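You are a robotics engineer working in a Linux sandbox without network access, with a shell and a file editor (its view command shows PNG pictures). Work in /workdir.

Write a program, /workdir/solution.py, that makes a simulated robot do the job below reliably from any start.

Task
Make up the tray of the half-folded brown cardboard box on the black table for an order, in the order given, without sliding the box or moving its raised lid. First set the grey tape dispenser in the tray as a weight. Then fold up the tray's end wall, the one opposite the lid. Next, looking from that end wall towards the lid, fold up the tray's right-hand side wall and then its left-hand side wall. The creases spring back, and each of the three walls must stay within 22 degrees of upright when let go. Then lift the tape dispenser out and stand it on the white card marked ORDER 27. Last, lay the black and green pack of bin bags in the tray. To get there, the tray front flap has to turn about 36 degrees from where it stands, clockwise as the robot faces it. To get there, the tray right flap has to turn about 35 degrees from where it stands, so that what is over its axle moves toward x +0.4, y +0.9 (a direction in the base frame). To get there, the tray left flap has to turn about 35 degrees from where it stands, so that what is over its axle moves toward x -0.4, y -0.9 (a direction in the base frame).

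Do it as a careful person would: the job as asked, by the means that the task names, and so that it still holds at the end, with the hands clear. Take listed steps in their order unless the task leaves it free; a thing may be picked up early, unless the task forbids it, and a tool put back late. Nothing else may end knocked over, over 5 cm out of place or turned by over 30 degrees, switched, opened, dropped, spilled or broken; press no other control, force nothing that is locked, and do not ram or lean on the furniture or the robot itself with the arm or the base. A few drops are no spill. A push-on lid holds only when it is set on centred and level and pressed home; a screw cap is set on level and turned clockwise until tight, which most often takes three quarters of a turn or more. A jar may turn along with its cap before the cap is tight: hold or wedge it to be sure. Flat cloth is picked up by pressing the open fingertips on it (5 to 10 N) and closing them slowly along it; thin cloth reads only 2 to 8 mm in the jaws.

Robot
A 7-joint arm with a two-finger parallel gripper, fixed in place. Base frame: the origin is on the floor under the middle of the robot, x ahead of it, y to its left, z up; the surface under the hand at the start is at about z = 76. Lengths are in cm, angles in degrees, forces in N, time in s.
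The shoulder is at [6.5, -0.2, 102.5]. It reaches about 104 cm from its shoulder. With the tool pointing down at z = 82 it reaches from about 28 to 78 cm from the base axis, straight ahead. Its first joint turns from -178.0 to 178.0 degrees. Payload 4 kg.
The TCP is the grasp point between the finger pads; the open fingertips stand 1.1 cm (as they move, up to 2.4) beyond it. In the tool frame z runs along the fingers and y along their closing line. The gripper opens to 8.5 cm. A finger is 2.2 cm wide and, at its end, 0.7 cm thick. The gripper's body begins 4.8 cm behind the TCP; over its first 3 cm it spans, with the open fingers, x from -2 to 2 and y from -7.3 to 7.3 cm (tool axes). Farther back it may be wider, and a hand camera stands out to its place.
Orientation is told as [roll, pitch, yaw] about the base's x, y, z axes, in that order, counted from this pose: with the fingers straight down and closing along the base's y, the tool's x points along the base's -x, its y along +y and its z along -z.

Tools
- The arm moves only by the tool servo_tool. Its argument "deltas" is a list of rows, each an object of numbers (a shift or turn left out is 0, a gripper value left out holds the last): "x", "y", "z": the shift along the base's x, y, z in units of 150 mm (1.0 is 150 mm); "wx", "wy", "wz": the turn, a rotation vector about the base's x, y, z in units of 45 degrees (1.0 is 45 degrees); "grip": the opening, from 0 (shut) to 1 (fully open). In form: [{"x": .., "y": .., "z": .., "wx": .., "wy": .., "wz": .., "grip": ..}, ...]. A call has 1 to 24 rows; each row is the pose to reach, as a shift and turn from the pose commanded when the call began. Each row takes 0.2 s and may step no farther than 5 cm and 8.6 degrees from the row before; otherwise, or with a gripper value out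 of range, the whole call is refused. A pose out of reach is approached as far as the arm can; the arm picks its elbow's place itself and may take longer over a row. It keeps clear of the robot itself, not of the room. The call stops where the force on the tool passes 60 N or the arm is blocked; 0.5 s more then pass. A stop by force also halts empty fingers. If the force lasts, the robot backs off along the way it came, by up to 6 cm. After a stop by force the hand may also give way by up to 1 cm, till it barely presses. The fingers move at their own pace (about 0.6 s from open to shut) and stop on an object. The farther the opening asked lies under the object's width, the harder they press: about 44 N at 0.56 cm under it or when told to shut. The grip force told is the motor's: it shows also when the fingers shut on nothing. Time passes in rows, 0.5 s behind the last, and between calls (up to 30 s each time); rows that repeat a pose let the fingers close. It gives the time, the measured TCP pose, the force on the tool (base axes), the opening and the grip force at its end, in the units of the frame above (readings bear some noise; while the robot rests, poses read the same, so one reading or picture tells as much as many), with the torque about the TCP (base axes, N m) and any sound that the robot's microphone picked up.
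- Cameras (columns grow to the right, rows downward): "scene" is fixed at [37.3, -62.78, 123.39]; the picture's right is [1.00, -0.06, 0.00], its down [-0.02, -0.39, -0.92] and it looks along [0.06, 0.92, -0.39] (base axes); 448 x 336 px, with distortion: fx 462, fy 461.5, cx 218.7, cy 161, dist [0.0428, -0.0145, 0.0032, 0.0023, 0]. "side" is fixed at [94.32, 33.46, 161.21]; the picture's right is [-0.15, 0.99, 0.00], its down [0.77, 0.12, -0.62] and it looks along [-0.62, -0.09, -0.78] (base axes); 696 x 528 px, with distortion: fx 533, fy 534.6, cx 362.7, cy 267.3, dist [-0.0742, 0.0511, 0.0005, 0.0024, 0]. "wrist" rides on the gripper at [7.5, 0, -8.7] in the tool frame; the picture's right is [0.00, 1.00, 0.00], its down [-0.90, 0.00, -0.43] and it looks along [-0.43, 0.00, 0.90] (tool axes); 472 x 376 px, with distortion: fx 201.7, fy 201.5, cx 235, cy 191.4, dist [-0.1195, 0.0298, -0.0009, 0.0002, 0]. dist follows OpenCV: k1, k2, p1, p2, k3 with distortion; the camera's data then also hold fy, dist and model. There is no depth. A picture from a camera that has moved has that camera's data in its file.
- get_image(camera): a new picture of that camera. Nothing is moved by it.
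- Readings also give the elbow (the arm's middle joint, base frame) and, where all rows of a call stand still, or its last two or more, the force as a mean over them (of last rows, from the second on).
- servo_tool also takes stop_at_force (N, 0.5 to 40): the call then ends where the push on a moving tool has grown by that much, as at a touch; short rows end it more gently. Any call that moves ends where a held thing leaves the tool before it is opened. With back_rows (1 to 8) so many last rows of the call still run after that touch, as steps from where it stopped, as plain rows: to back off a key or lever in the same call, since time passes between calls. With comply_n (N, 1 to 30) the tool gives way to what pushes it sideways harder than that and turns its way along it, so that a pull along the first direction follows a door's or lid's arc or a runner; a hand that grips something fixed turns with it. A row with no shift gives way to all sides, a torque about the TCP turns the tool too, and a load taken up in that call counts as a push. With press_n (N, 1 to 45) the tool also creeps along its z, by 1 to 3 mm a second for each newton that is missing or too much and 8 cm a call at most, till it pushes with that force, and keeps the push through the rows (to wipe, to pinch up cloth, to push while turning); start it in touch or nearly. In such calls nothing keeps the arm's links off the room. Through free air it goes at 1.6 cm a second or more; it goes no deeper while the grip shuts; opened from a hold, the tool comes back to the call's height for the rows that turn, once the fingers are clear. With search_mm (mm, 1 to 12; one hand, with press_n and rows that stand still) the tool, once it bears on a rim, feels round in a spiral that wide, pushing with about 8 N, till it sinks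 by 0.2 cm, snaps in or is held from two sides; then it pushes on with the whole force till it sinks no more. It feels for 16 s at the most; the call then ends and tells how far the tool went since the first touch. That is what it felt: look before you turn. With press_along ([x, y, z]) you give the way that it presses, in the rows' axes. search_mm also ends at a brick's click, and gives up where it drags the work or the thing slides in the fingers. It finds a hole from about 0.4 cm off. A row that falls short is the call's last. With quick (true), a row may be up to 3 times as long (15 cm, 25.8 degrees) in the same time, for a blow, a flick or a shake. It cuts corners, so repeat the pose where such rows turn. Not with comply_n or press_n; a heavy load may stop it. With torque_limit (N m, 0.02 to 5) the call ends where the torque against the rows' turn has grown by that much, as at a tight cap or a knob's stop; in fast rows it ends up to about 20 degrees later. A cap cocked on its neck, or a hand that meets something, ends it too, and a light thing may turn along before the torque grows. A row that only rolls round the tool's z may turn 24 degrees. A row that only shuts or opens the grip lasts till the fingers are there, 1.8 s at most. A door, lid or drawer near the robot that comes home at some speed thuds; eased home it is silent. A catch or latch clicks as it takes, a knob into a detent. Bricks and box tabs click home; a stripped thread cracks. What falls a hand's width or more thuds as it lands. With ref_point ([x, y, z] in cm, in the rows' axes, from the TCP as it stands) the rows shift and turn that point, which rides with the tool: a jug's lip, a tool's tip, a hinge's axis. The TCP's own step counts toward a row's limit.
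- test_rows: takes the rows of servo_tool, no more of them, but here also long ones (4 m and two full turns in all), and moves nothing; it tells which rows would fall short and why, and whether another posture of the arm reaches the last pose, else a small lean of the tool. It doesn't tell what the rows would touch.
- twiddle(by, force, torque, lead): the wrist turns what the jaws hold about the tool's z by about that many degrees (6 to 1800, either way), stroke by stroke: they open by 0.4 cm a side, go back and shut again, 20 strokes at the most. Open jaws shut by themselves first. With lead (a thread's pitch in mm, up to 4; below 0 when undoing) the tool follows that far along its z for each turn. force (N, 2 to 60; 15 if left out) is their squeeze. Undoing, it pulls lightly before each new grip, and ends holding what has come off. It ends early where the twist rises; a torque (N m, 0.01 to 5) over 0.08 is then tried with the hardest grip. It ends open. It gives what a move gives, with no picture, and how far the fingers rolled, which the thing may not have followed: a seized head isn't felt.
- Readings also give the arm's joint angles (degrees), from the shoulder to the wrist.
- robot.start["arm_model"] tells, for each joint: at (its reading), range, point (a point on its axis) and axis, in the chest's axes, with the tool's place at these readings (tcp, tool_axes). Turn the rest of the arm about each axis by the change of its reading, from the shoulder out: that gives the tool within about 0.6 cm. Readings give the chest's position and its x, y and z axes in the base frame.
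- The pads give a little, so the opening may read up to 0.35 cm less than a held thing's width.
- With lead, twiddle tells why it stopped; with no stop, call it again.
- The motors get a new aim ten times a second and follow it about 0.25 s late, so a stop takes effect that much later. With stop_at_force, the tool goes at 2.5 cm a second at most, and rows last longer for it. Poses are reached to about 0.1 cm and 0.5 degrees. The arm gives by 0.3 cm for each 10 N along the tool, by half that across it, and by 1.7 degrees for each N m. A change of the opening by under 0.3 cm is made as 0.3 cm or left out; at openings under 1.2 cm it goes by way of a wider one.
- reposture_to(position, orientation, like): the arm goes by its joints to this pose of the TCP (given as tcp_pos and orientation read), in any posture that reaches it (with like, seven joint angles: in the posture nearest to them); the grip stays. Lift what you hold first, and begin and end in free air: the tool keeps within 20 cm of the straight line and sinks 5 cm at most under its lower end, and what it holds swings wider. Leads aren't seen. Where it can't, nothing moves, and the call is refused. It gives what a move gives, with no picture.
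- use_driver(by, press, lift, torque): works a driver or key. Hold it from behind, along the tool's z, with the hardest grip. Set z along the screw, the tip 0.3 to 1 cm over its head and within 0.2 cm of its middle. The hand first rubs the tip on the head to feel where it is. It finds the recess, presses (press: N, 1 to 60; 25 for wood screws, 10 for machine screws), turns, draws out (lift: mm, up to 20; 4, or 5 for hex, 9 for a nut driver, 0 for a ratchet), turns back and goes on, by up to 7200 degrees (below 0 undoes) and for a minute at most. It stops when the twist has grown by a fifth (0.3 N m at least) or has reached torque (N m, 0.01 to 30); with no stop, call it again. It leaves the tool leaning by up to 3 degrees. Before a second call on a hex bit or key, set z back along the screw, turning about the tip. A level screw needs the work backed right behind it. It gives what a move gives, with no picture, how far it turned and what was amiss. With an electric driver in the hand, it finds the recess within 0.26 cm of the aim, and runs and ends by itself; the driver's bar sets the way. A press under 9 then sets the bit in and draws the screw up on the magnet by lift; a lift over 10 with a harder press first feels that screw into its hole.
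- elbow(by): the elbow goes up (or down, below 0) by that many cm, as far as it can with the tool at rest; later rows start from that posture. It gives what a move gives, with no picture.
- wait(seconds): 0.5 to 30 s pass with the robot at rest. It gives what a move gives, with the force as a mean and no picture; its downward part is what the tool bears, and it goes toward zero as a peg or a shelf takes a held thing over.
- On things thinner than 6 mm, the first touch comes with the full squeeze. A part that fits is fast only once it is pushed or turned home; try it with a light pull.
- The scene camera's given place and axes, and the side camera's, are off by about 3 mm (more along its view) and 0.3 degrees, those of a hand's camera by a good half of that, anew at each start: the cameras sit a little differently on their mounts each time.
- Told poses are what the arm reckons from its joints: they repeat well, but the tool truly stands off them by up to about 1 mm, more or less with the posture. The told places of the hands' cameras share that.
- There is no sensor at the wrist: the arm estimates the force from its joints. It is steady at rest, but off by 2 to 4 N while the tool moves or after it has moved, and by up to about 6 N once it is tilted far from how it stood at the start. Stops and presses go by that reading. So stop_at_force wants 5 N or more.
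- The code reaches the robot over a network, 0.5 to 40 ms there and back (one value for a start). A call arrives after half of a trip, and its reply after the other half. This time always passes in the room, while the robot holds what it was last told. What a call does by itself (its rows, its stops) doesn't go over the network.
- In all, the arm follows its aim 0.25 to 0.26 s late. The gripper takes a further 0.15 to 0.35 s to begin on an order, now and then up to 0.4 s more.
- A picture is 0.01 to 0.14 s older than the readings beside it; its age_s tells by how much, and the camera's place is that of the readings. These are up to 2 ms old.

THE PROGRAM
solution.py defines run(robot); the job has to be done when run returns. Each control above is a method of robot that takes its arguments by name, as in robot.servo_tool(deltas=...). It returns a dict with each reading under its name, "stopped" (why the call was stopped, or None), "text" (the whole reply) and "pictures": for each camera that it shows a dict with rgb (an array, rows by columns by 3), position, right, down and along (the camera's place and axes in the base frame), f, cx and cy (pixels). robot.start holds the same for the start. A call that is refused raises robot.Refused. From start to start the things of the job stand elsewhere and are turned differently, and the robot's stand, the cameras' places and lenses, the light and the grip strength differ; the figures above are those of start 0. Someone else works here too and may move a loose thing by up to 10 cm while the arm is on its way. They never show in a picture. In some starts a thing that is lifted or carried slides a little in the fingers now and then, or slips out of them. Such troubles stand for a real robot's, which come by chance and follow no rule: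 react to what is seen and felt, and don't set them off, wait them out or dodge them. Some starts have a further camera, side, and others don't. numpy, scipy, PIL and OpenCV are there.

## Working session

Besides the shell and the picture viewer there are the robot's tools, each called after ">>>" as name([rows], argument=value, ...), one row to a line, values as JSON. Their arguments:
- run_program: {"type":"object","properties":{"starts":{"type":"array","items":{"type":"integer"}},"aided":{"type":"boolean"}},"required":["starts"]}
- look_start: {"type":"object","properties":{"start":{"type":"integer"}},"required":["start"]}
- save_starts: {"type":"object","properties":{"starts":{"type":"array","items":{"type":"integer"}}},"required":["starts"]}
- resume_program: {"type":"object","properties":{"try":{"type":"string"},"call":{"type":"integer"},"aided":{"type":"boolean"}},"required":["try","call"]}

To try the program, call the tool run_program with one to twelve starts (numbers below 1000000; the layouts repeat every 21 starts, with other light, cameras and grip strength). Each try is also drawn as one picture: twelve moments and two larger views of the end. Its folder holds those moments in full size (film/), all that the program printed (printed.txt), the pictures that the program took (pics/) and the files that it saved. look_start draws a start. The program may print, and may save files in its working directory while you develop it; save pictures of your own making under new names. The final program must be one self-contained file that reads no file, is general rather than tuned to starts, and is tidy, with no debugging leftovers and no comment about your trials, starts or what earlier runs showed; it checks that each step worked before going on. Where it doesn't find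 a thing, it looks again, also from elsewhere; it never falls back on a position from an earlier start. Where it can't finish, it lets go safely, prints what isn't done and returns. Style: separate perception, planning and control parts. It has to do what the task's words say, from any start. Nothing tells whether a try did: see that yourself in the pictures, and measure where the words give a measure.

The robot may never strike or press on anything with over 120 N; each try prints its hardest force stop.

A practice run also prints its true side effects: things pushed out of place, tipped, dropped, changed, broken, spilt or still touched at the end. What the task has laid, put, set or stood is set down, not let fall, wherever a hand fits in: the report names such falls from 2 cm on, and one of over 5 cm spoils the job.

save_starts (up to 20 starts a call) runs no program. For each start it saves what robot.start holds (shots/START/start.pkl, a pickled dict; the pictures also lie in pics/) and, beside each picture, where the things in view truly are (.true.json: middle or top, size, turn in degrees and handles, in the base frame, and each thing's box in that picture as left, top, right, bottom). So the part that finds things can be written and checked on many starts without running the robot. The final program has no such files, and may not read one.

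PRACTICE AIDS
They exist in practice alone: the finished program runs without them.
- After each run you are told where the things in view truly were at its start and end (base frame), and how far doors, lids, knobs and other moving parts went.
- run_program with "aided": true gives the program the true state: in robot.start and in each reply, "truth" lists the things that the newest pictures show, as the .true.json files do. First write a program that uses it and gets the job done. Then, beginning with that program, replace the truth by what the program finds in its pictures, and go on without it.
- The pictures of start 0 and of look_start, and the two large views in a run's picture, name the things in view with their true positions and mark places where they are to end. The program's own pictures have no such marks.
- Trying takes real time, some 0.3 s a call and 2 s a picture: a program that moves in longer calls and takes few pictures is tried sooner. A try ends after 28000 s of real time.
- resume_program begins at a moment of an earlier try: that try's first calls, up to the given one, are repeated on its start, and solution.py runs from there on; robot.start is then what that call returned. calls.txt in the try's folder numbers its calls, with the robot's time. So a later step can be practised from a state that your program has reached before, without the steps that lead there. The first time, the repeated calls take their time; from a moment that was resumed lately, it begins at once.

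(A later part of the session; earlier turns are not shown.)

```bash
cd /workdir && cat dev/s4_job.py
```

```text
# =============================================================================
# The job
# =============================================================================

SWEEPS = ((60, 25, -10), (70, 40, 5, -35))     # bearings from which to look over the table
ALLOWED = (68.0, 112.0)     # the walls' angles up from flat, as the task asks
UPRIGHT = (74.0, 106.0)     # the same with room for error
# An end wall that is past upright jams its corner tabs against the side walls as these come up.
RESTS = ((82.0, 89.0), UPRIGHT, UPRIGHT)
MOST_SLIDE = 3.8            # by which a thing can sink in the fingers and still be held
TRIES = 8


class Job:
    def __init__(self, robot):
        self.arm = Arm(robot)
        self.things = {}
        self.homes = {}         # where each thing was first seen
        self.clutter = Room()
        self.casts = []
        self.doubted = None     # a thing as it was seen before the last way down to it was broken off
        self.load = None        # while a thing is held: that thing as it stood, and the access to it

    # ---- Moving ----

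    def room(self, but=None):
        return Room([thing for kind, thing in self.things.items() if kind is not but])

    def straighten(self):
        """Rise, swerving if need be, and bring the arm into the posture with the elbow up."""
        pose = self.arm.pose
        ends = shifted(pose, max(SURVEY_Z - pose[2], 0) * UP + square_grid(12, 4))
        self.arm.move(self.room().best_leg(pose, ends, hand_spheres(FULL_GAP))[0])
        bearings = sorted(SWEEPS[0], key=lambda bearing: abs(bearing - arm_bearing(pose)))
        if not any(self.arm.unwind(survey_pose(bearing)) for bearing in bearings):
            raise Mishap("the arm cannot be brought into its working posture")

    def travel(self, goal):
        if self.load:
            thing, access = self.load
            path = plan_path(self.room(thing.kind), self.arm.pose, goal, loaded_spheres(thing, access.hold), 3.0)
        else:
            if self.arm.is_awry():
                self.straighten()
            path = plan_path(self.room(), self.arm.pose, goal, hand_spheres(self.arm.gap), 0.0)
        for pose in path:
            self.arm.move(pose)

    def advance(self, goal):
        if self.arm.feel(goal, 8.0):
            raise Mishap("the hand met something")

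    def release(self):
        """Open the hand, and take the load to stand under it."""
        if self.load:
            thing = self.carried()
            self.things[thing.kind] = replace(thing, position=on_table(thing.position))
            self.load = None
        self.arm.open()

    def set_down(self, access):
        """Lower the load till it stands, let it go and draw back."""
        self.arm.feel(shifted(access.hold, -1.0 * UP), 6.0)
        if self.arm.pose[2] > access.hold[2] + MOST_SLIDE:
            raise Mishap("something is under the load")
        self.release()
        self.arm.move(access.near, 1.5)
        self.arm.move(access.hover, 2.5)

    def put_back(self):
        """Set the load down where it was taken from or, failing that, on what is under it."""
        access = self.load[1]
        try:
            self.arm.move(shifted(self.arm.pose, max(access.lifted[2] - self.arm.pose[2], 0) * UP), 1.5)
            self.travel(access.lifted)
            self.set_down(access)
        except Mishap:
            low = shifted(self.arm.pose, (access.hold[2] - 1.0 - self.arm.pose[2]) * UP)
            if self.arm.held_width and not self.arm.feel(low, 6.0):
                raise

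    def let_go(self):
        """Put back whatever is held, open the hand and lift it clear."""
        if self.load and self.arm.held_width:
            self.put_back()
        self.release()
        pose = self.arm.pose
        ends = shifted(pose, max(TABLE_Z + 13 - pose[2], 2.0) * UP + np.arange(-4, 5, 2)[:, None] * heading(pose[3]))
        room = Room([self.things[BOX]] if BOX in self.things else [])
        self.arm.feel(room.best_leg(pose, ends, hand_spheres(FULL_GAP))[0], 15.0)

    # ---- Looking ----

    def carried(self):
        """Where the load is now, or where it would stand under the hand."""
        thing, access = self.load
        pose = self.arm.pose
        turned = pose[3] - access.hold[3]
        position = pose[:3] + turn(UP, turned) @ (thing.position - access.hold[:3])
        return replace(thing, position=position, yaw=thing.yaw + turned)

    def view(self):
        picture = self.arm.picture()
        self.casts.append(colour_cast(picture))
        return View(picture, np.median(self.casts, axis=0), self.arm.gap)

    def known(self):
        return {**self.things, self.load[0].kind: self.carried()} if self.load else self.things

    def look(self, kind, view=None, radius=14.0):
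        """Look for a thing round its last place; how far it has shifted, or None if it is not seen."""
        last = self.things[kind]
        thing = find(view or self.view(), kind, self.known(), last.position, radius)
        if not is_match(thing, last):
            return None
        self.things[kind] = thing
        return thing.shift_from(last)

    def sweep(self, kinds, bearings):
        """Look over the whole table from high up, and note the things of these kinds."""
        views = []
        for bearing in sorted(bearings, reverse=bool(arm_bearing(self.arm.pose) > np.mean(bearings))):
            self.travel(survey_pose(bearing))
            views.append((self.view(), SHOULDER + 60 * heading(bearing)))
        for kind in kinds:
            found = [find(view, kind, self.things, middle, 42.0) for view, middle in views]
            found = list(filter(is_match, found))
            if found:
                self.things[kind] = likeliest(found, self.things.get(BOX))
                self.homes.setdefault(kind, self.things[kind].position)
        if PACK in kinds and PACK in self.things:
            outline = find_clutter([view for view, _ in views], self.things, self.things[PACK].position)
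            self.clutter = Room(outline=outline)

    def home_in(self, kind, viewpoint):
        """Look at a thing from the pose `viewpoint()`, anew after each shift; whether it was seen to stay."""
        for _ in range(3):
            self.travel(viewpoint())
            shift = self.look(kind)
            if shift is None or shift < 3.0:
                return shift is not None
        return False

    def locate(self, kind):
        """Place a thing exactly from close by, after looking all over for it if need be."""
        def viewpoint():
            return plan_view(self.room(), self.arm.pose, self.things[kind])

        for bearings in (None, *SWEEPS):
            if bearings:
                self.sweep([kind], bearings)
            if kind in self.things and self.home_in(kind, viewpoint):
                return
        raise Failure(f"the {kind.name} was not found")

    def is_in_place(self, kind, onto):
        self.travel(plan_view(self.room(), self.arm.pose, self.things[onto]))
        view = self.view()
        seen = self.look(kind, view) is not None
        self.look(onto, view)
        return seen and lies_well(self.things[kind], self.things[onto])

    def measure_walls(self, *moved):
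        """Look at the box after these walls may have moved, and give the walls' angles."""
        for _ in range(3):
            last = self.things[BOX]
            self.travel(plan_view(self.room(), self.arm.pose, last))
            view = self.view().without(self.things[DISPENSER], self.things.get(PACK))
            box = find_box(view, self.things, last.position, 14.0, [WALLS[index] for index in moved])
            if is_match(box, last):
                touched = [index in moved or angle not in HALF_FOLDED for index, angle in enumerate(box.angles)]
                angles = [wall_angle(view, box, wall) for wall in WALLS]
                self.things[BOX] = box.with_angles(np.where(touched, angles, box.angles))
                return self.things[BOX].angles
            self.locate(BOX)
        raise Failure("the tray's walls cannot be made out")

    def walls_outside(self, low, high):
        return [index for index, angle in enumerate(self.measure_walls(0)) if not low <= angle <= high]

    # ---- Steps ----

    def survey(self):
        self.arm.open()
        self.straighten()
        self.sweep((BOX, CARD, DISPENSER, PACK), SWEEPS[0])

    def pick(self, kind, onto):
        """Go down to a thing, looking at each stage whether it is still there, and lift it.

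        A thing that is propped up looks wrong from close by and may meet the hand early. So if it
        is found again where it was doubted before, the fingers are left to tell whether it is there.
        """
        def plan():
            return plan_picking(self.room(kind), self.clutter, self.arm.pose,
                                self.things[kind], self.homes[kind], self.things[onto])

        def doubt(trouble):
            if not self.doubted or seen.shift_from(self.doubted) > 1.5:
                self.doubted = seen
                raise Mishap(trouble)

        def confirm(sideways, lengthways):
            """From so close the thing's ends go out of view, so a shift along it has to be greater to count."""
            last = self.things[kind]
            shift = self.look(kind)
            if shift is not None and shift < lengthways:
                self.things[kind] = self.things[kind].abreast_of(last)
                shift = self.things[kind].shift_from(last)
            if shift is None or shift > sideways:
                doubt(f"the {kind.name} is not where it was")
                self.things[kind] = last

        if not self.home_in(kind, lambda: plan().hover):
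            raise Mishap(f"the {kind.name} is not where it was")
        seen = self.things[kind]
        self.advance(plan().near)
        confirm(1.8, 3.5)
        thing, access = self.things[kind], plan()
        self.advance(access.near)
        if self.arm.feel(access.hold, 8.0):
            doubt("the hand met something")
            access = plan_access(self.room(kind), thing, self.arm.pose)
        confirm(2.0, 5.0)
        self.doubted = None
        self.arm.grasp(kind.size[1])
        self.load = (thing, access)
        self.arm.move(access.lifted, 1.5)
        return access

    def place(self, kind, onto):
        """Carry the load over its destination, see that this is still there, and set the load down."""
        thing, pick = self.load
        for _ in range(3):
            access = plan_placing(self.room(kind), thing, pick.hold, self.things[onto])
            if access.room < TOUCHING:
                break
            self.travel(access.lifted)
            shift = self.look(onto)
            if shift is None and onto is BOX:
                break
            if shift is None or shift < 1.5:
                self.set_down(access)
                return
        raise Mishap(f"the {kind.name} cannot be set down on the {onto.name}")

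    def transfer(self, kind, onto):
        lost = kind not in self.things
        for _ in range(TRIES):
            try:
                self.locate(onto)
                if lost:
                    self.locate(kind)
                lost = True
                access = self.pick(kind, onto)
                if access.is_low:
                    self.set_down(plan_access(self.room(kind), self.carried(), shifted(access.lifted, -SKIM)))
                    continue
                self.place(kind, onto)
                if self.is_in_place(kind, onto):
                    return
            except Mishap as mishap:
                print(f"Trying again: {mishap}.")
                self.let_go()
        raise Failure(f"the {kind.name} could not be put in its place")

    def roll_back(self):
        """Take hold of the pack where it lies and turn it about its axis, towards lying print up."""
        over, hold, *way, away = plan_righting(self.room(PACK), self.arm.pose, self.things[PACK], self.things[BOX])
        self.travel(over)
        self.advance(hold)
        self.arm.grasp(PACK.size[1])
        for pose in way:
            self.arm.move(pose, 1.0)
        self.arm.open()
        self.arm.move(away, 1.5)

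    def right_pack(self):
        """See that the pack lies in the tray the right way up; after a fall it may have rolled over."""
        for _ in range(TRIES):
            if abs(self.things[PACK].shape.roll) < 20:
                return
            try:
                self.roll_back()
            except Mishap as mishap:
                print(f"Trying again: {mishap}.")
                self.let_go()
            if not self.is_in_place(PACK, BOX):
                self.transfer(PACK, BOX)
        raise Failure("the pack of bin bags stays on its side")

    def push_wall(self, index, rest):
        """Push a wall past the angle `rest` by as much as it springs back."""
        box = self.things[BOX]
        over, behind, *way = plan_push(self.room(), self.arm.pose, box, index, rest)
        self.travel(over)
        self.arm.shut()
        self.advance(behind)
        self.things[BOX] = box.with_angles([*box.angles[:index], rest, *box.angles[index + 1:]])
        for pose in way:
            self.arm.move(pose, 1.0)
        self.arm.open()

    def fold(self, index):
        """Fold a wall till it rests upright, each push putting right what the last one missed."""
        low, high = RESTS[index]
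        aim = (low + high) / 2
        rest = aim - 1.5
        for _ in range(TRIES):
            before = self.things[BOX]
            try:
                if before.angles[index] < LOW_WALL:
                    self.push_wall(index, LOW_WALL + 2.0)
                self.push_wall(index, rest)
            except Mishap as mishap:
                print(f"Trying again: {mishap}.")
                self.let_go()
            angle = self.measure_walls(0, index)[index]
            if low <= angle <= high:
                return
            fell_short = LOW_WALL + 10 < angle < low and self.things[BOX].shift_from(before) < 1.0
            rest = min(rest + aim - angle, aim + 8.0) if fell_short else aim
        raise Failure(f"the {WALLS[index].name} does not stay upright")

    def mend_walls(self, low, high):
        """Fold again any wall that has been pushed back."""
        for index in self.walls_outside(low, high):
            self.fold(index)

    def take_weight_out(self):
        """Stand the dispenser on the card. If it knocked a wall down, it first has to be the weight again."""
        for _ in range(3):
            self.transfer(DISPENSER, CARD)
            if not self.walls_outside(*ALLOWED):
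                return
            print("Trying again: a wall has been knocked down.")
            self.transfer(DISPENSER, BOX)
            self.mend_walls(*UPRIGHT)
        raise Failure("the walls do not stay up without the weight")

    def withdraw(self):
        self.let_go()
        self.travel(survey_pose(np.clip(arm_bearing(self.arm.pose), min(SWEEPS[0]), max(SWEEPS[0]))))

    def steps(self):
        return [("find the things", self.survey),
                ("set the tape dispenser in the tray", partial(self.transfer, DISPENSER, BOX)),
                ("fold up the end wall", partial(self.fold, 0)),
                ("fold up the right-hand wall", partial(self.fold, 1)),
                ("fold up the left-hand wall", partial(self.fold, 2)),
                ("see that all three walls stay up", partial(self.mend_walls, *UPRIGHT)),
                ("stand the tape dispenser on the order card", self.take_weight_out),
                ("lay the pack of bin bags in the tray", partial(self.transfer, PACK, BOX)),
                ("see that the pack lies the right way up", self.right_pack),
                ("see that the walls are still up", partial(self.mend_walls, *ALLOWED))]


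def run(robot):
    job = Job(robot)
    steps = job.steps()
    try:
        while steps:
            steps[0][1]()
            steps.pop(0)
    except (Failure, Mishap, robot.Refused) as trouble:
        print(f"Stopped, because {trouble}.")
    try:
        job.withdraw()
    except (Mishap, robot.Refused) as trouble:
        print(f"The hand could not be taken clear, because {trouble}.")
    print("Not done: " + "; ".join(name for name, _ in steps) + "." if steps else "Done.")
```

```bash
cd /workdir && cat dev/s0_head.py dev/s3_control.py
```

```text
"""Make up the tray of a half-folded cardboard box and pack it.

The tape dispenser goes into the tray as a weight, the end wall and the two
side walls are folded up, the dispenser goes onto the order card and the pack
of bin bags into the tray.

Parts: shapes of the things, perception, planning, control, and the job.
Lengths are in cm and angles in degrees, in the robot's base frame unless a
thing's own frame is named.
"""
import copy
import itertools
from dataclasses import dataclass, replace
from functools import cached_property, partial

import cv2
import numpy as np
from scipy.spatial import cKDTree
from scipy.spatial.transform import Rotation

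TABLE_Z = 76.0
UP = np.array([0.0, 0.0, 1.0])


def turn(axis, degrees):
    """The rotation matrix for a turn about a unit axis."""
    return Rotation.from_rotvec(np.asarray(axis, float) * degrees, degrees=True).as_matrix()


def heading(degrees):
    """The level unit vector with this bearing."""
    return np.array([np.cos(np.radians(degrees)), np.sin(np.radians(degrees)), 0.0])


def wrap(degrees, period=360.0):
    return (degrees + period / 2) % period - period / 2


def square_grid(half_width, step):
    """Level offsets that fill a square."""
    steps = step * np.arange(-round(half_width / step), round(half_width / step) + 1)
    return np.array([(x, y, 0.0) for x in steps for y in steps])


class Mishap(Exception):
    """Something went wrong that another try may put right."""


class Failure(Exception):
    """The job cannot go on."""


# =============================================================================
# Shapes of the things
# =============================================================================

TABLE = (74, 83, 84)
BEIGE = (213, 201, 169)
BROWN = (160, 126, 94)
WHITE = (235, 235, 235)
GREY = (148, 151, 160)
SHADE = (92, 94, 98)
DARK = (60, 60, 61)
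TAPE = (182, 173, 122)
GREEN = (66, 158, 80)
PRINT = (145, 145, 143)
YELLOW = (152, 140, 85)


class Shape:
    """Flat, convex, four-cornered faces, each with a colour for its front and its back."""

    def __init__(self, faces, roll=0.0):
        self.roll = roll    # how far the thing is turned over about its length
        self.corners = np.array([face[0] for face in faces], float)
        c = self.corners
        normals = np.cross(c[:, 2] - c[:, 0], c[:, 3] - c[:, 1])
        self.normals = normals / np.linalg.norm(normals, axis=1, keepdims=True)
        self.inwards = np.cross(self.normals[:, None], np.roll(c, -1, axis=1) - c)
        shade = 0.72 + 0.28 * np.abs(self.normals[:, 2, None, None])
        self.colours = shade * np.array([(face[1], face[-1]) for face in faces], float)

    def cast(self, origin, rays):
        """How far each ray goes to the shape (inf if it misses), and the colour it meets."""
        facing = rays @ self.normals.T
        offset = np.sum(self.normals * (self.corners[:, 0] - origin), axis=1)
        length = offset / np.where(np.abs(facing) < 1e-9, 1e-9, facing)
        hit = length > 0
        for k in range(4):
            inwards = self.inwards[:, k]
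            inside = np.sum(inwards * (origin - self.corners[:, k]), axis=1)
            hit &= inside + length * (rays @ inwards.T) >= 0
        length = np.where(hit, length, np.inf)
        rows, nearest = np.arange(len(rays)), length.argmin(axis=1)
        back = (facing[rows, nearest] > 0).astype(int)
        return length[rows, nearest], self.colours[nearest, back]

    @cached_property
    def cloud(self):
        """Points spread closely over the faces."""
        points = []
        for a, b, c, d in self.corners:
            across, along = (int(np.linalg.norm(side) / 0.7) + 2 for side in (b - a, d - a))
            points.append(np.linspace(np.linspace(a, b, across), np.linspace(d, c, across), along).reshape(-1, 3))
        return np.vstack(points)


def band(profile, y0, y1, colour):
    """The faces swept by an (x, z) profile from y0 to y1."""
    return [([(a[0], y0, a[1]), (b[0], y0, b[1]), (b[0], y1, b[1]), (a[0], y1, a[1])], colour)
            for a, b in zip(profile, profile[1:])]


def dispenser_shape():
    """x runs from the cutter to the roll."""
    cheek = [(-7.4, 5.5), (-6.0, 5.5), (-4.8, 3.3), (-1.5, 3.3), (3.3, 5.5), (6.2, 4.0), (7.4, 2.2)]
    roll = [(2.8 + 3.1 * np.cos(a), 4.2 + 3.1 * np.sin(a)) for a in np.radians([-20, 20, 60, 105])]
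    faces = band([(-7.4, 0), (-7.4, 5.5), (-5.9, 5.5)], -2.9, 2.9, GREY)
    faces += band([(7.4, 0), (7.4, 2.2), (6.3, 2.2)], -2.9, 2.9, GREY)
    faces += band([(-5.9, 5.5), (-5.9, 1.5), (6.3, 1.5)], -2.85, 2.85, SHADE)
    faces += band([(1.3, 4.4), (1.8, 5.7), (3.6, 5.7), (4.1, 4.4)], -2.1, 2.1, DARK)
    faces += band(roll + [(-6.7, 5.6)], -1.0, 1.0, TAPE)
    for side in (-1, 1):
        faces += band(cheek, 2.0 * side, 2.9 * side, GREY)
        y = 2.9 * side
        faces += [([(a[0], y, 0), (b[0], y, 0), (b[0], y, b[1]), (a[0], y, a[1])][::-side], GREY, SHADE)
                  for a, b in zip(cheek, cheek[1:])]
        faces += [([(x, side, z) for x, z in roll], TAPE),
                  ([(x, side, z) for x, z in (roll[3], (0.0, 5.0), (0.3, 3.0), roll[0])], TAPE)]
    return Shape(faces)


PACK_AXIS = 2.65    # its height
PACK_ROLLS = (0, -60, 60, 150, -15, 15, -30, 30, -45, 45, -75, 75, -90, 90, -110, -130, 120, 180)


def pack_shape(roll):
    """A round pack along x with flat sealed ends and a green underside, rolled about its axis by `roll`."""
    def arc(*angles):
        return [(2.55 * np.sin(a), 2.55 * np.cos(a)) for a in np.radians(angles)]

    text = [(-7.4, -5.7, DARK), (-5.7, 1.7, PRINT)]
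    prints = [(arc(-90, -62), [(-7.4, 7.4, DARK)]),
              (arc(-62, -10), text + [(1.7, 3.1, DARK), (3.1, 6.3, YELLOW), (6.3, 7.4, DARK)]),
              (arc(-10, 16), text + [(1.7, 7.4, DARK)]),
              (arc(16, 30), [(-7.4, 7.4, DARK)]),
              *((arc(a, a + 30), [(-7.4, 7.4, GREEN)]) for a in range(30, 270, 30)),
              ([(-2.55, 0.02), (1.2, 0.02)], [(-9.3, 9.3, DARK)]),
              ([(-2.55, 0.0), (2.55, 0.0)], [(-9.3, 9.3, GREEN)])]
    faces = [(np.array([(x0, *a), (x1, *a), (x1, *b), (x0, *b)]) @ turn((1, 0, 0), roll).T + PACK_AXIS * UP, colour)
             for (a, b), spans in prints for x0, x1, colour in spans]
    return Shape(faces, roll)


def card_shape():
    return Shape(band([(-6.35, 0.2), (6.35, 0.2)], -3.8, 3.8, WHITE))


@dataclass(frozen=True)
class Wall:
    """A wall of the tray in the box's frame: x points to the lid, y to the left."""
    name: str
    bearing: float      # of the level direction out of the tray
    crease: float       # how far the crease is from the tray's middle
    height: float
    rim: tuple          # the straight stretches of the top edge, along the crease

    def point(self, along, up, angle):
        """A point of the wall when it is folded `angle` up from flat."""
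        out = self.crease + up * np.cos(np.radians(angle))
        return (heading(self.bearing) * out + heading(self.bearing + 90) * along
                + UP * (0.1 + up * np.sin(np.radians(angle))))


WALLS = (Wall("end wall", 180.0, 11.65, 5.75, ((-10.0, -2.6), (2.6, 10.0))),
         Wall("right-hand wall", -90.0, 10.6, 5.6, ((-7.3, 8.2),)),
         Wall("left-hand wall", 90.0, 10.6, 5.6, ((-8.2, 7.3),)))
HALF_FOLDED = (54.0, 55.0, 55.0)
TRAY_FLOOR = 0.2
# The raised lid's left-hand side: the foot and top of its back, the top and foot of its rim.
LID_SIDE = np.array([(17.9, 11.4, 0.1), (21.05, 11.4, 22.8), (15.6, 13.1, 24.6), (12.2, 13.1, 0.6)])
LID_TOP = 25.3
# Where the end wall's corner tabs stand when that wall is down.
TABS = np.array([(x, y, z) for x in np.arange(-17.4, -11.5, 0.7) for y in (-9.6, 9.6) for z in (2.0, 3.0, 4.0)])


def box_shape(angles):
    """The box with its walls at these angles. A face's front is the inside of the box."""
    left, right = LID_SIDE, LID_SIDE * (1, -1, 1)
    brim = np.array([(15.6, 11.2, LID_TOP), (15.6, -11.2, LID_TOP)])
    faces = [[(-11.65, -10.6, 0.2), (17.9, -10.6, 0.2), (17.9, 10.6, 0.2), (-11.65, 10.6, 0.2)],
             [right[0], right[1], left[1], left[0]], left, right[::-1],
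             [left[1], right[1], brim[1], brim[0]]]
    for wall, angle in zip(WALLS, angles):
        low, high = {180.0: (-10.3, 10.3), -90.0: (-11.2, 9.0), 90.0: (-9.0, 11.2)}[wall.bearing]
        half = max(-low, high)
        faces.append([wall.point(half, 0, angle), wall.point(-half, 0, angle),
                      wall.point(low, wall.height, angle), wall.point(high, wall.height, angle)])
    return Shape([(corners, BEIGE, BROWN) for corners in faces])


@dataclass(frozen=True)
class Kind:
    """A sort of thing: its looks, its size and the scale of the detail that shows it."""
    name: str
    shapes: tuple       # the ways in which it may look; the first four do for a rough search
    size: tuple
    grain: float
    period: float = 360.0


BOX = Kind("box", (box_shape(HALF_FOLDED),), (23.3, 21.2, 5.8), 2.4)
CARD = Kind("order card", (card_shape(),), (12.7, 7.6, 0.2), 1.0, 180.0)
DISPENSER = Kind("tape dispenser", (dispenser_shape(),), (15.0, 5.8, 7.2), 0.8)
PACK = Kind("pack of bin bags", tuple(map(pack_shape, PACK_ROLLS)), (19.0, 5.0, 5.2), 0.9)


@dataclass(frozen=True, eq=False)
class Thing:
    """A thing at a place: `position` is the middle of its underside."""
    kind: Kind
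    shape: Shape
    position: np.ndarray
    yaw: float
    score: float = 0.0
    angles: tuple = HALF_FOLDED

    @property
    def axes(self):
        return turn(UP, self.yaw)

    def to_base(self, points):
        return self.position + np.asarray(points, float) @ self.axes.T

    def to_own(self, points):
        return (np.asarray(points, float) - self.position) @ self.axes

    def cast(self, origin, rays):
        return self.shape.cast(self.to_own(origin), rays @ self.axes)

    def with_angles(self, angles):
        return replace(self, angles=tuple(angles), shape=box_shape(angles))

    def footprint(self):
        half = np.array(self.kind.size) / 2
        return self.to_base([half * (x, y, 0) for x in (-1, 1) for y in (-1, 1)])

    def abreast_of(self, other):
        """This thing, slid along its own length till its middle is beside that of `other`."""
        return replace(self, position=self.to_base((self.to_own(other.position)[0], 0, 0)))

    def shift_from(self, other):
        """How far, at the most, a point of this thing is from where it was in `other`."""
        turned = np.radians(abs(wrap(self.yaw - other.yaw, 180.0)))
        return np.linalg.norm((self.position - other.position)[:2]) + turned * self.kind.size[0] / 2



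# =============================================================================
# Control
# =============================================================================

class Arm:
    """The robot's calls, in terms of poses."""

    def __init__(self, robot):
        self.robot, self.state = robot, robot.start
        self.held_width = None

    @property
    def pose(self):
        turned = Rotation.from_euler("xyz", self.state["orientation"], degrees=True)
        return make_pose(self.state["tcp_pos"], *turned.as_euler("ZXY", degrees=True))

    @property
    def gap(self):
        return self.state["finger_gap"]

    def is_awry(self):
        """Whether the arm has left the posture that the planning reckons with, as when its wrist flips."""
        *_, bend, last = self.state["joint angles"]
        return bend < 0 or abs(last - twist(self.pose)) > 75

    def picture(self):
        return self.robot.get_image(camera="wrist")["pictures"]["wrist"]

    def move(self, goal, step=4.0, force=None):
        """Go straight to a pose by `step` a row. With `force`, end at such a push and return True."""
        start = self.pose
        count = int(max(np.linalg.norm((goal - start)[:3]) / step, np.linalg.norm((goal - start)[3:]) / 7.5)) + 1
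        position, axes = start[:3], tool_axes(start)
        for poses in np.array_split(np.linspace(start, goal, count + 1)[1:], (count + 22) // 23):
            turns = Rotation.from_matrix(tool_axes(poses) @ axes.T).as_rotvec(degrees=True)
            rows = [dict(zip(("x", "y", "z", "wx", "wy", "wz"), row))
                    for row in np.c_[(poses[:, :3] - position) / 15, turns / 45].tolist()]
            self.state = self.robot.servo_tool(deltas=rows, **({"stop_at_force": force} if force else {}))
            self._check_hold()
            if self.state["stopped"]:
                if force:
                    return True
                raise Mishap(f"the arm was stopped: {self.state['stopped']}")
            position, axes = poses[-1, :3], tool_axes(poses[-1])
        if span(goal - self.pose) > 1.5:
            raise Mishap("the arm fell short of its aim")
        return False

    def feel(self, goal, force):
        """Go slowly towards a pose; True if something is in the way.

        The force reading wanders, so a touch only counts when it comes twice at one place.
        """
        touched = None
        while self.move(goal, 0.5, force):
            if touched is not None and span(self.pose - touched) < 0.6:
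                return True
            touched = self.pose
        return False

    def unwind(self, goal):
        """Go by the joints to a pose in free air, into the posture with the elbow up; False if there is no way."""
        like = [float(angle) for angle in (arm_bearing(goal), 10, 0, 80, 0, 70, twist(goal))]
        angles = Rotation.from_euler("ZXY", goal[3:], degrees=True).as_euler("xyz", degrees=True)
        try:
            self.state = self.robot.reposture_to(position=goal[:3].tolist(), orientation=angles.tolist(), like=like)
        except self.robot.Refused:
            return False
        return True

    def shut(self):
        self.state = self.robot.servo_tool(deltas=[{"grip": 0.0}])

    def open(self):
        self.held_width = None
        if self.gap < FULL_GAP - 0.3:
            self.state = self.robot.servo_tool(deltas=[{"grip": 1.0}])

    def grasp(self, width):
        self.shut()
        if abs(self.gap - width) > 0.8:
            raise Mishap("the fingers did not close on the thing")
        self.held_width = self.gap

    def _check_hold(self):
        if self.held_width and (self.gap < self.held_width - 1.0 or "left the tool" in (self.state["stopped"] or "")):
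            self.held_width = None
            raise Mishap("the thing slipped out of the fingers")
```

```bash
cd /workdir && cat dev/s1_perception.py
```

```text
# =============================================================================
# Perception
# =============================================================================

# What the open gripper hides of the wrist picture, in the camera's normalised coordinates.
GRIPPER_OUTLINE = np.array([(-1.3, 0.70), (-0.85, 0.37), (-0.68, 0.40), (-0.43, 0.12), (-0.31, 0.12),
                            (-0.31, 0.27), (-0.39, 0.50), (-0.25, 0.59), (0.25, 0.59), (0.39, 0.50),
                            (0.31, 0.27), (0.31, 0.12), (0.45, 0.12), (0.68, 0.40), (0.85, 0.37),
                            (1.3, 0.70), (1.3, 1.2), (-1.3, 1.2)])
FINGERTIP_ROW = 0.12
FLATTENED, FOLDED_IN = 20.0, 120.0      # taken as the angles of walls whose rims do not show
SURE = {BOX: 0.40, CARD: 0.65, DISPENSER: 0.52, PACK: 0.48}     # the least scores of true matches


def colour_features(rgb, most_green):
    """Lightness, warmth and greenness; the last two hardly change with the shading."""
    red, green, blue = np.moveaxis(np.asarray(rgb, np.float32), -1, 0)
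    total = red + green + blue + 45.0
    return np.stack([0.2 * np.log(total), 1.8 * (red - blue) / total,
                     most_green * np.tanh(1.2 * (2 * green - red - blue) / total / most_green)], axis=-1)


def colour_cast(picture):
    """The light's colour, from the gripper's neutral black at the foot of a wrist picture."""
    black = np.asarray(picture["rgb"][-24:-4], np.float32).reshape(-1, 3) + 2.0
    black = black[black.sum(axis=1) <= np.percentile(black.sum(axis=1), 75)].mean(axis=0)
    return np.clip(black / black.mean(), 0.8, 1.25)


class View:
    """One picture of the wrist camera, and which of its pixels may be used."""

    def __init__(self, picture, cast, gap):
        self.origin = np.array(picture["position"], float)
        self.axes = np.array([picture["right"], picture["down"], picture["along"]], float)
        self.focal = np.array([picture["f"], picture.get("fy", picture["f"])], float)
        self.centre = np.array([picture["cx"], picture["cy"]], float)
        self.dist = np.array(picture.get("dist", np.zeros(5)), float)
        rgb = np.asarray(picture["rgb"], np.float32)
        tinted = np.clip((215 - rgb.min(axis=-1, keepdims=True)) / 40, 0, 1)    # burnt-out whites bear no cast
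        self.rgb = (rgb / cast ** tinted).astype(np.float32)
        self.most_green, self._blurred = 10.0, {}
        self.usable = np.zeros(rgb.shape[:2], np.uint8)
        self.usable[3:-3, 3:-3] = 1
        if gap > 8.0:
            cv2.fillPoly(self.usable, [(GRIPPER_OUTLINE * self.focal + self.centre).round().astype(np.int32)], 0)
        else:
            self.usable[int(FINGERTIP_ROW * self.focal[1] + self.centre[1]):] = 0

    def muted(self):
        """The same view, with strong green counting no more than other contrasts do."""
        other = copy.copy(self)
        other.most_green, other._blurred = 0.25, {}
        return other

    def without(self, *things):
        """The same view with the pixels of these things left out."""
        height, width = self.usable.shape
        pixels = np.stack(np.meshgrid(np.arange(1.5, width, 4), np.arange(1.5, height, 4)), axis=-1)
        flat = cv2.undistortPoints(((pixels - self.centre) / self.focal).reshape(-1, 1, 2), np.eye(3), self.dist)
        rays = np.c_[flat[:, 0], np.ones(len(flat))] @ self.axes
        covered = np.zeros(len(rays), bool)
        for thing in things:
            if thing:
                covered |= np.isfinite(thing.cast(self.origin, rays)[0])
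        covered = cv2.resize(covered.reshape(pixels.shape[:2]).astype(np.uint8), (width, height))
        other = copy.copy(self)
        other.usable = self.usable * (1 - cv2.dilate(covered, np.ones((7, 7), np.uint8)))
        return other

    def project(self, points):
        """The pixels of points; what is behind the camera or far off its axis lands outside."""
        x, y, z = np.moveaxis(((points - self.origin) @ self.axes.T).astype(np.float32), -1, 0)
        k1, k2, p1, p2, k3 = (float(k) for k in self.dist)
        x, y = x / np.maximum(z, 0.01), y / np.maximum(z, 0.01)
        r2 = np.minimum(x * x + y * y, 3.5)
        scale = 1 + r2 * (k1 + r2 * (k2 + r2 * k3))
        xd = x * scale + 2 * p1 * x * y + p2 * (r2 + 2 * x * x)
        yd = y * scale + 2 * p2 * x * y + p1 * (r2 + 2 * y * y)
        pixels = np.stack([xd, yd], axis=-1) * self.focal + self.centre
        return np.where(((z > 1) & (r2 < 3.5))[..., None], pixels, -100).astype(np.float32)

    def pixels_per_cm(self, point):
        return self.focal[0] / np.linalg.norm(point - self.origin)

    def read(self, pixels, blur):
        """The features at a 2-D array of pixels, blurred by so many pixels, and their usability."""
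        level = int(round(2 * np.log2(max(blur, 0.5))))
        if level not in self._blurred:
            self._blurred[level] = colour_features(cv2.GaussianBlur(self.rgb, (0, 0), 2 ** (level / 2)),
                                                   self.most_green)
        return (cv2.remap(self._blurred[level], pixels, None, cv2.INTER_LINEAR),
                cv2.remap(self.usable, pixels, None, cv2.INTER_NEAREST).astype(np.float32))


class Template:
    """How a thing and a rim of ground round it look from one view, as points in its own frame."""

    def __init__(self, view, thing, ground, spacing):
        corners = thing.to_base(thing.shape.corners.reshape(-1, 3))
        middle = (corners.min(axis=0) + corners.max(axis=0)) / 2
        distance = np.linalg.norm(middle - view.origin)
        along = (middle - view.origin) / distance
        right = np.cross(along, view.axes[1])
        right /= np.linalg.norm(right)
        plane = np.array([right, np.cross(along, right)])
        seen = corners - view.origin
        outline = seen @ plane.T * (distance / np.maximum(seen @ along, 0.4 * distance))[:, None]
        rim = max(1, round(1.6 * thing.kind.grain / spacing))
        steps = [np.arange(low - (rim + 0.37) * spacing, high + rim * spacing, spacing)
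                 for low, high in zip(outline.min(axis=0), outline.max(axis=0))]
        grid = np.stack(np.meshgrid(*steps), axis=-1)
        rays = along * distance + grid.reshape(-1, 2) @ plane
        length, colours = thing.cast(view.origin, rays)
        hit = np.isfinite(length)
        near = cv2.dilate(hit.reshape(grid.shape[:2]).astype(np.uint8), np.ones((3, 3), np.uint8), iterations=rim)
        keep = near.ravel() > 0
        length = np.where(hit, length, (thing.position[2] - view.origin[2]) / np.minimum(rays[:, 2], -0.1))
        self.points = thing.to_own(view.origin + rays[keep] * length[keep, None])
        self.features = colour_features(np.where(hit[:, None], colours, ground)[keep], view.most_green)
        self.blur = 0.5 * spacing * view.pixels_per_cm(middle)
        self.view = view

    def scores(self, positions, yaw):
        """The correlation with the picture at each position, less where much is hidden."""
        points = self.points @ turn(UP, yaw).T + positions[:, None]
        seen, weight = self.view.read(self.view.project(points), self.blur)
        count = weight.sum(axis=1) + 1e-6
        seen = seen * weight[..., None]
        seen_sum, own_sum = np.einsum("pnc->pc", seen), weight @ self.features
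        both = np.einsum("pnc,nc->p", seen, self.features) - (seen_sum * own_sum).sum(axis=1) / count
        seen_spread = np.einsum("pnc,pnc->p", seen, seen) - (seen_sum ** 2).sum(axis=1) / count
        own_spread = weight @ (self.features ** 2).sum(axis=1) - (own_sum ** 2).sum(axis=1) / count
        tint = ((seen_sum - own_sum)[:, 1:] ** 2).sum(axis=1) / count
        seen_spread = np.maximum(seen_spread, 0) + 0.5 * tint + count * 0.02 ** 2
        own_spread = np.maximum(own_spread, 0) + count * 0.02 ** 2
        correlation = both / (0.5 * np.sqrt(seen_spread * own_spread) + 0.25 * (seen_spread + own_spread))
        return correlation * np.clip(count / len(self.points) / 0.5, 0, 1)


def score_of(thing):
    return thing.score


def refine(view, thing, ground):
    """Slide and turn a thing to where it matches the picture best."""
    for share in (1.0, 0.5, 0.25, 0.12):
        step = share * thing.kind.grain
        template = Template(view, thing, ground, max(share, 0.45) * thing.kind.grain)
        for _ in range(4):
            positions = thing.position + square_grid(2 * step, step)
            yaws = thing.yaw + np.degrees(2.5 * step / thing.kind.size[0]) * np.arange(-1, 2)
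            scores = np.array([template.scores(positions, yaw) for yaw in yaws])
            i, j = np.unravel_index(scores.argmax(), scores.shape)
            thing = replace(thing, position=positions[j], yaw=wrap(yaws[i]), score=float(scores[i, j]))
            if (i, j) == (1, len(positions) // 2):
                break
    return thing


def best_look(view, thing, ground):
    """Refine a thing in the one of its looks that suits the picture best.

    The pack's green band marks it out but lies anywhere across it, so it is placed in a muted view.
    """
    if len(thing.kind.shapes) == 1:
        return refine(view, thing, ground)
    muted = view.muted()
    positions = thing.to_base([(x, y, 0) for x in np.arange(-3, 3.1, 0.75) for y in np.arange(-4, 4.1, 0.4)])
    looks = []
    for shape, half_turn in itertools.product(thing.kind.shapes, (0, 180)):
        look = replace(thing, shape=shape, yaw=thing.yaw + half_turn)
        scores = Template(muted, look, ground, 0.8 * thing.kind.grain).scores(positions, look.yaw)
        looks.append(replace(look, position=positions[scores.argmax()], score=float(scores.max())))
    best = max((refine(muted, look, ground) for look in sorted(looks, key=score_of)[-4:]), key=score_of)
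    scores = Template(view, best, ground, 0.5 * best.kind.grain).scores(best.position[None], best.yaw)
    return replace(best, score=float(scores[0]))


def search(view, kind, middle, radius, ground, allowed, shapes=None):
    """The best match for a kind of thing, in any yaw, within a square round `middle`."""
    step = 1.5 * kind.grain
    tile = min(radius, 14.0)
    shapes = shapes or kind.shapes[:4]
    found = []
    for centre in middle + square_grid(radius - tile, 2 * tile):
        positions = centre + square_grid(tile, step)
        shown = view.read(view.project(positions[None] + UP * kind.size[2] / 2), 0)[1][0] > 0
        positions = positions[shown & allowed(positions)]
        if not len(positions):
            continue
        for shape, yaw in itertools.product(shapes, np.arange(0, kind.period, 15.0)):
            thing = Thing(kind, shape, positions.mean(axis=0), yaw)
            scores = Template(view, thing, ground, 1.2 * kind.grain).scores(positions, yaw)
            found.append(replace(thing, position=positions[scores.argmax()], score=float(scores.max())))
    distinct = []
    for thing in sorted(found, key=score_of, reverse=True):
        if len(distinct) < 5 and all(np.linalg.norm(thing.position - other.position) > 3 * step
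                                     or abs(wrap(thing.yaw - other.yaw, kind.period)) > 35 for other in distinct):
            distinct.append(thing)
    refined = [refine(view, thing, ground) for thing in distinct]
    return best_look(view, max(refined, key=score_of), ground) if refined else None


class Edges:
    """Points on straight edges of the box, each with the picture's direction across its edge."""

    def __init__(self, view, box, lines, hide=True):
        starts, ends = np.array(lines, float).transpose(1, 0, 2)
        share = np.linspace(0.04, 0.96, 16)[None, :, None]
        points = (starts[:, None] + share * (ends - starts)[:, None]).reshape(-1, 3)
        ahead = points + np.repeat(ends - starts, share.size, axis=0) * 0.02
        rays = box.to_base(points) - view.origin
        free = box.cast(view.origin, rays)[0] > 1 - 0.6 / np.linalg.norm(rays, axis=1)
        keep = free if hide else np.ones(len(points), bool)
        along = view.project(box.to_base(ahead[keep])) - view.project(box.to_base(points[keep]))
        self.across = along[:, ::-1] * (1, -1) / (np.linalg.norm(along, axis=1, keepdims=True) + 1e-6)
        self.points, self.view = points[keep], view

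    def profiles(self, points, width):
        """The features on one side of, on, and on the other side of each point, and their usability."""
        pixels = self.view.project(points)
        reads = [self.view.read((pixels + side * width * self.across).astype(np.float32), 0.45 * width)
                 for side in (-1, 0, 1)]
        return reads[0][0], reads[1][0], reads[2][0], reads[0][1] * reads[2][1]

    def scores(self, positions, yaw, width):
        """How much of the edges shows as a step or a dark line, for the box at each position."""
        before, on, after, weight = self.profiles(self.points @ turn(UP, yaw).T + positions[:, None], width)
        step = np.linalg.norm(after - before, axis=-1)
        line = np.maximum(np.minimum(before[..., 0], after[..., 0]) - on[..., 0], 0)
        strength = step + 6 * line
        return (weight * strength / (strength + 0.06)).sum(axis=1) / (weight.sum(axis=1) + 15)


def rim_lines(wall, angle):
    return [(wall.point(a, wall.height, angle), wall.point(b, wall.height, angle)) for a, b in wall.rim]


def box_edges(view, box, unknown):
    """The edges that tell the box's place: all but those of the walls whose angles are unknown.

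    The crease of a folded wall is left out too, as it lies in that wall's shadow.
    """
    left, right = LID_SIDE, LID_SIDE * (1, -1, 1)
    lines = [((x, y, TRAY_FLOOR), (x, 0, TRAY_FLOOR)) for x in (11.65, 17.8) for y in (-10, 10)]
    lines += [(left[2], left[3]), (right[2], right[3])]
    for wall, angle in zip(WALLS, box.angles):
        if wall not in unknown:
            lines += rim_lines(wall, angle)
            if angle < 65:
                lines += [(wall.point(end, 0.1, 90), wall.point(0, 0.1, 90)) for end in (-10, 10)]
    return Edges(view, box, lines)


def fit_box(view, box, unknown, pull):
    """Place the box exactly by its edges; its height takes up the camera's error along its view.

    Each cm away from where it was thought to be costs `pull` of the score.
    """
    edges = box_edges(view, box, unknown)
    if len(edges.points) < 40:
        return replace(box, score=0.0)
    start, scale = box.position, view.pixels_per_cm(box.position)
    heights = TABLE_Z + np.arange(-0.75, 0.8, 0.15)
    for half_width, step, yaw_step, turns in ((1.8, 0.2, 0.8, 6), (0.4, 0.1, 0.3, 2), (0.15, 0.05, 0.15, 2)):
        positions = box.position + square_grid(half_width, step)
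        if step < 0.2:
            positions = np.array([(x, y, z) for x, y, _ in positions for z in heights])
        yaws = box.yaw + yaw_step * np.arange(-turns, turns + 1)
        scores = np.array([edges.scores(positions, yaw, max(1.5, 1.5 * step * scale)) for yaw in yaws])
        merits = scores - pull * np.linalg.norm((positions - start)[:, :2], axis=1)
        i, j = np.unravel_index(merits.argmax(), merits.shape)
        box = replace(box, position=positions[j], yaw=wrap(yaws[i]), score=float(scores[i, j]))
    return box


def wall_angle(view, box, wall):
    """A wall's angle from where its rim shows, seen from over the tray.

    A flattened wall shows no rim, and one that leans in past the camera shows only its crease.
    """
    camera = box.to_own(view.origin)
    edge_on = np.degrees(np.arctan2(camera[2], camera @ heading(wall.bearing) - wall.crease))
    angles = np.arange(45.0, min(edge_on + 6.0, 130.0), 0.5)
    if not len(angles):
        return FLATTENED
    edges = Edges(view, box, rim_lines(wall, 80.0), hide=False)
    offsets = np.array([wall.point(0, wall.height, a) - wall.point(0, wall.height, 80.0) for a in angles])
    points = box.to_base(edges.points + offsets[:, None])
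    before, _, after, weight = edges.profiles(points, 1.5)
    outwards = view.project(points + 0.3 * heading(box.yaw + wall.bearing)) - view.project(points)
    drop = (before - after)[..., :2].sum(axis=-1) * np.sign((outwards * edges.across).sum(axis=-1))
    scores = (weight * drop / (np.abs(drop) + 0.25)).sum(axis=1) / (weight.sum(axis=1) + 3)
    angle = float(angles[scores.argmax()]) if scores.max() > 0.15 else FLATTENED
    return FOLDED_IN if angle > max(edge_on - 6.0, 90.0) else angle


def on_table(point):
    return np.array([point[0], point[1], TABLE_Z])


def within_reach(positions):
    distance = np.hypot(positions[:, 0], positions[:, 1])
    return (distance > 25) & (distance < 100) & (positions[:, 0] > 0)


def may_be_tray(view, positions):
    """Which places are in reach and pale round about, like the tray's floor; a closed box is brown."""
    lightness = view.rgb.sum(axis=-1)
    ring = positions[:, None] + np.array([7.5 * heading(bearing) for bearing in range(0, 360, 45)])
    pale = cv2.remap(lightness, view.project(ring), None, cv2.INTER_NEAREST) > 0.6 * np.percentile(lightness, 98)
    return within_reach(positions) & (pale.sum(axis=1) >= 3)


def in_tray(box, positions):
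    x, y, _ = box.to_own(positions).T
    return (x > -11) & (x < 16) & (np.abs(y) < 10)


def shows_plainly(view, thing):
    template = Template(view, thing, TABLE, thing.kind.grain)
    return template.scores(thing.position + square_grid(1.0, 0.5), thing.yaw).max() > 0.6


def find_box(view, known, middle, radius, unknown=()):
    """The box near `middle`, placed by its edges and scored by them; None if it is not there.

    Its edges repeat, so a new place has to fit clearly better than the last one.
    """
    view = view.without(known.get(DISPENSER), known.get(PACK))
    last = known.get(BOX)
    angles = last.angles if last else HALF_FOLDED
    rough = search(view, BOX, on_table(middle), radius, TABLE, partial(may_be_tray, view), (box_shape(angles),))
    fresh = fit_box(view, rough.with_angles(angles), unknown, 0.0) if rough and rough.score > 0.4 else None
    if not last:
        return fresh
    same = fit_box(view, last, unknown, 0.04)
    return fresh if fresh and fresh.score > same.score + 0.08 else same


def find(view, kind, known, middle, radius):
    """The best match for a thing near `middle`, on the table or in the tray, or None.

    `known` holds the things as they were last seen, by kind.
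    """
    if kind is BOX:
        return find_box(view, known, middle, radius)
    box, last = known.get(BOX), known.get(kind)
    others = [thing for other, thing in known.items() if other not in (kind, BOX)
              and (other is not CARD or shows_plainly(view, thing))]
    view = view.without(*others)

    def outside(positions):
        return within_reach(positions) & ~(in_tray(box, positions) if box else np.False_)

    places = [(view.without(box), TABLE, on_table(middle), radius, outside)]
    if box and kind is not CARD and np.linalg.norm((box.position - middle)[:2]) < radius + 12:
        places.append((view, BEIGE, on_table(box.position) + TRAY_FLOOR * UP, 13.0, partial(in_tray, box)))
    found = []
    for part, ground, centre, reach, allowed in places:
        found.append(search(part, kind, centre, reach, ground, allowed))
        if last and allowed(last.position[None])[0]:
            found.append(best_look(part, last, ground))
    return max(filter(None, found), key=partial(trust, last=last), default=None)


def find_clutter(views, known, middle):
    """The outline, on the table round `middle`, of the stacks of brown and white goods that stand there."""
    cells = (on_table(middle) + square_grid(20, 1.0)).reshape(41, 41, 3)
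    near = np.linalg.norm(cells - on_table(middle), axis=-1) < 11
    votes = np.zeros(near.shape)
    for view in views:
        features, usable = view.without(*known.values()).read(view.project(cells), 1.0)
        if usable[near].mean() > 0.3:
            table = np.median(features[near & (usable > 0)], axis=0)
            lighter, warmer, _ = np.moveaxis(features - table, -1, 0)
            votes += usable * np.where((lighter > 0.12) | (warmer > 0.15), 1, -1)
    covered = cv2.morphologyEx((votes > 0).astype(np.uint8), cv2.MORPH_OPEN, np.ones((5, 5), np.uint8))
    return cells[covered > cv2.erode(covered, np.ones((3, 3), np.uint8))]


def trust(thing, last):
    """A find's score, raised if it is at the place where the thing last was."""
    return thing.score + (0.12 if last and thing.shift_from(last) < 1.5 else 0.0)


def is_match(thing, last=None):
    return thing is not None and trust(thing, last) > SURE[thing.kind]


def likeliest(matches, box):
    """The best of the matches from several views.

    It counts for a match that other views agree with it, and that it lies near the box of the job.
    """
    def merit(thing):
        agreeing = sum(thing.shift_from(other) < 4.0 for other in matches)
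        return thing.score + 0.08 * agreeing - (0.003 * thing.shift_from(box) if box else 0.0)

    return max(matches, key=merit)
```

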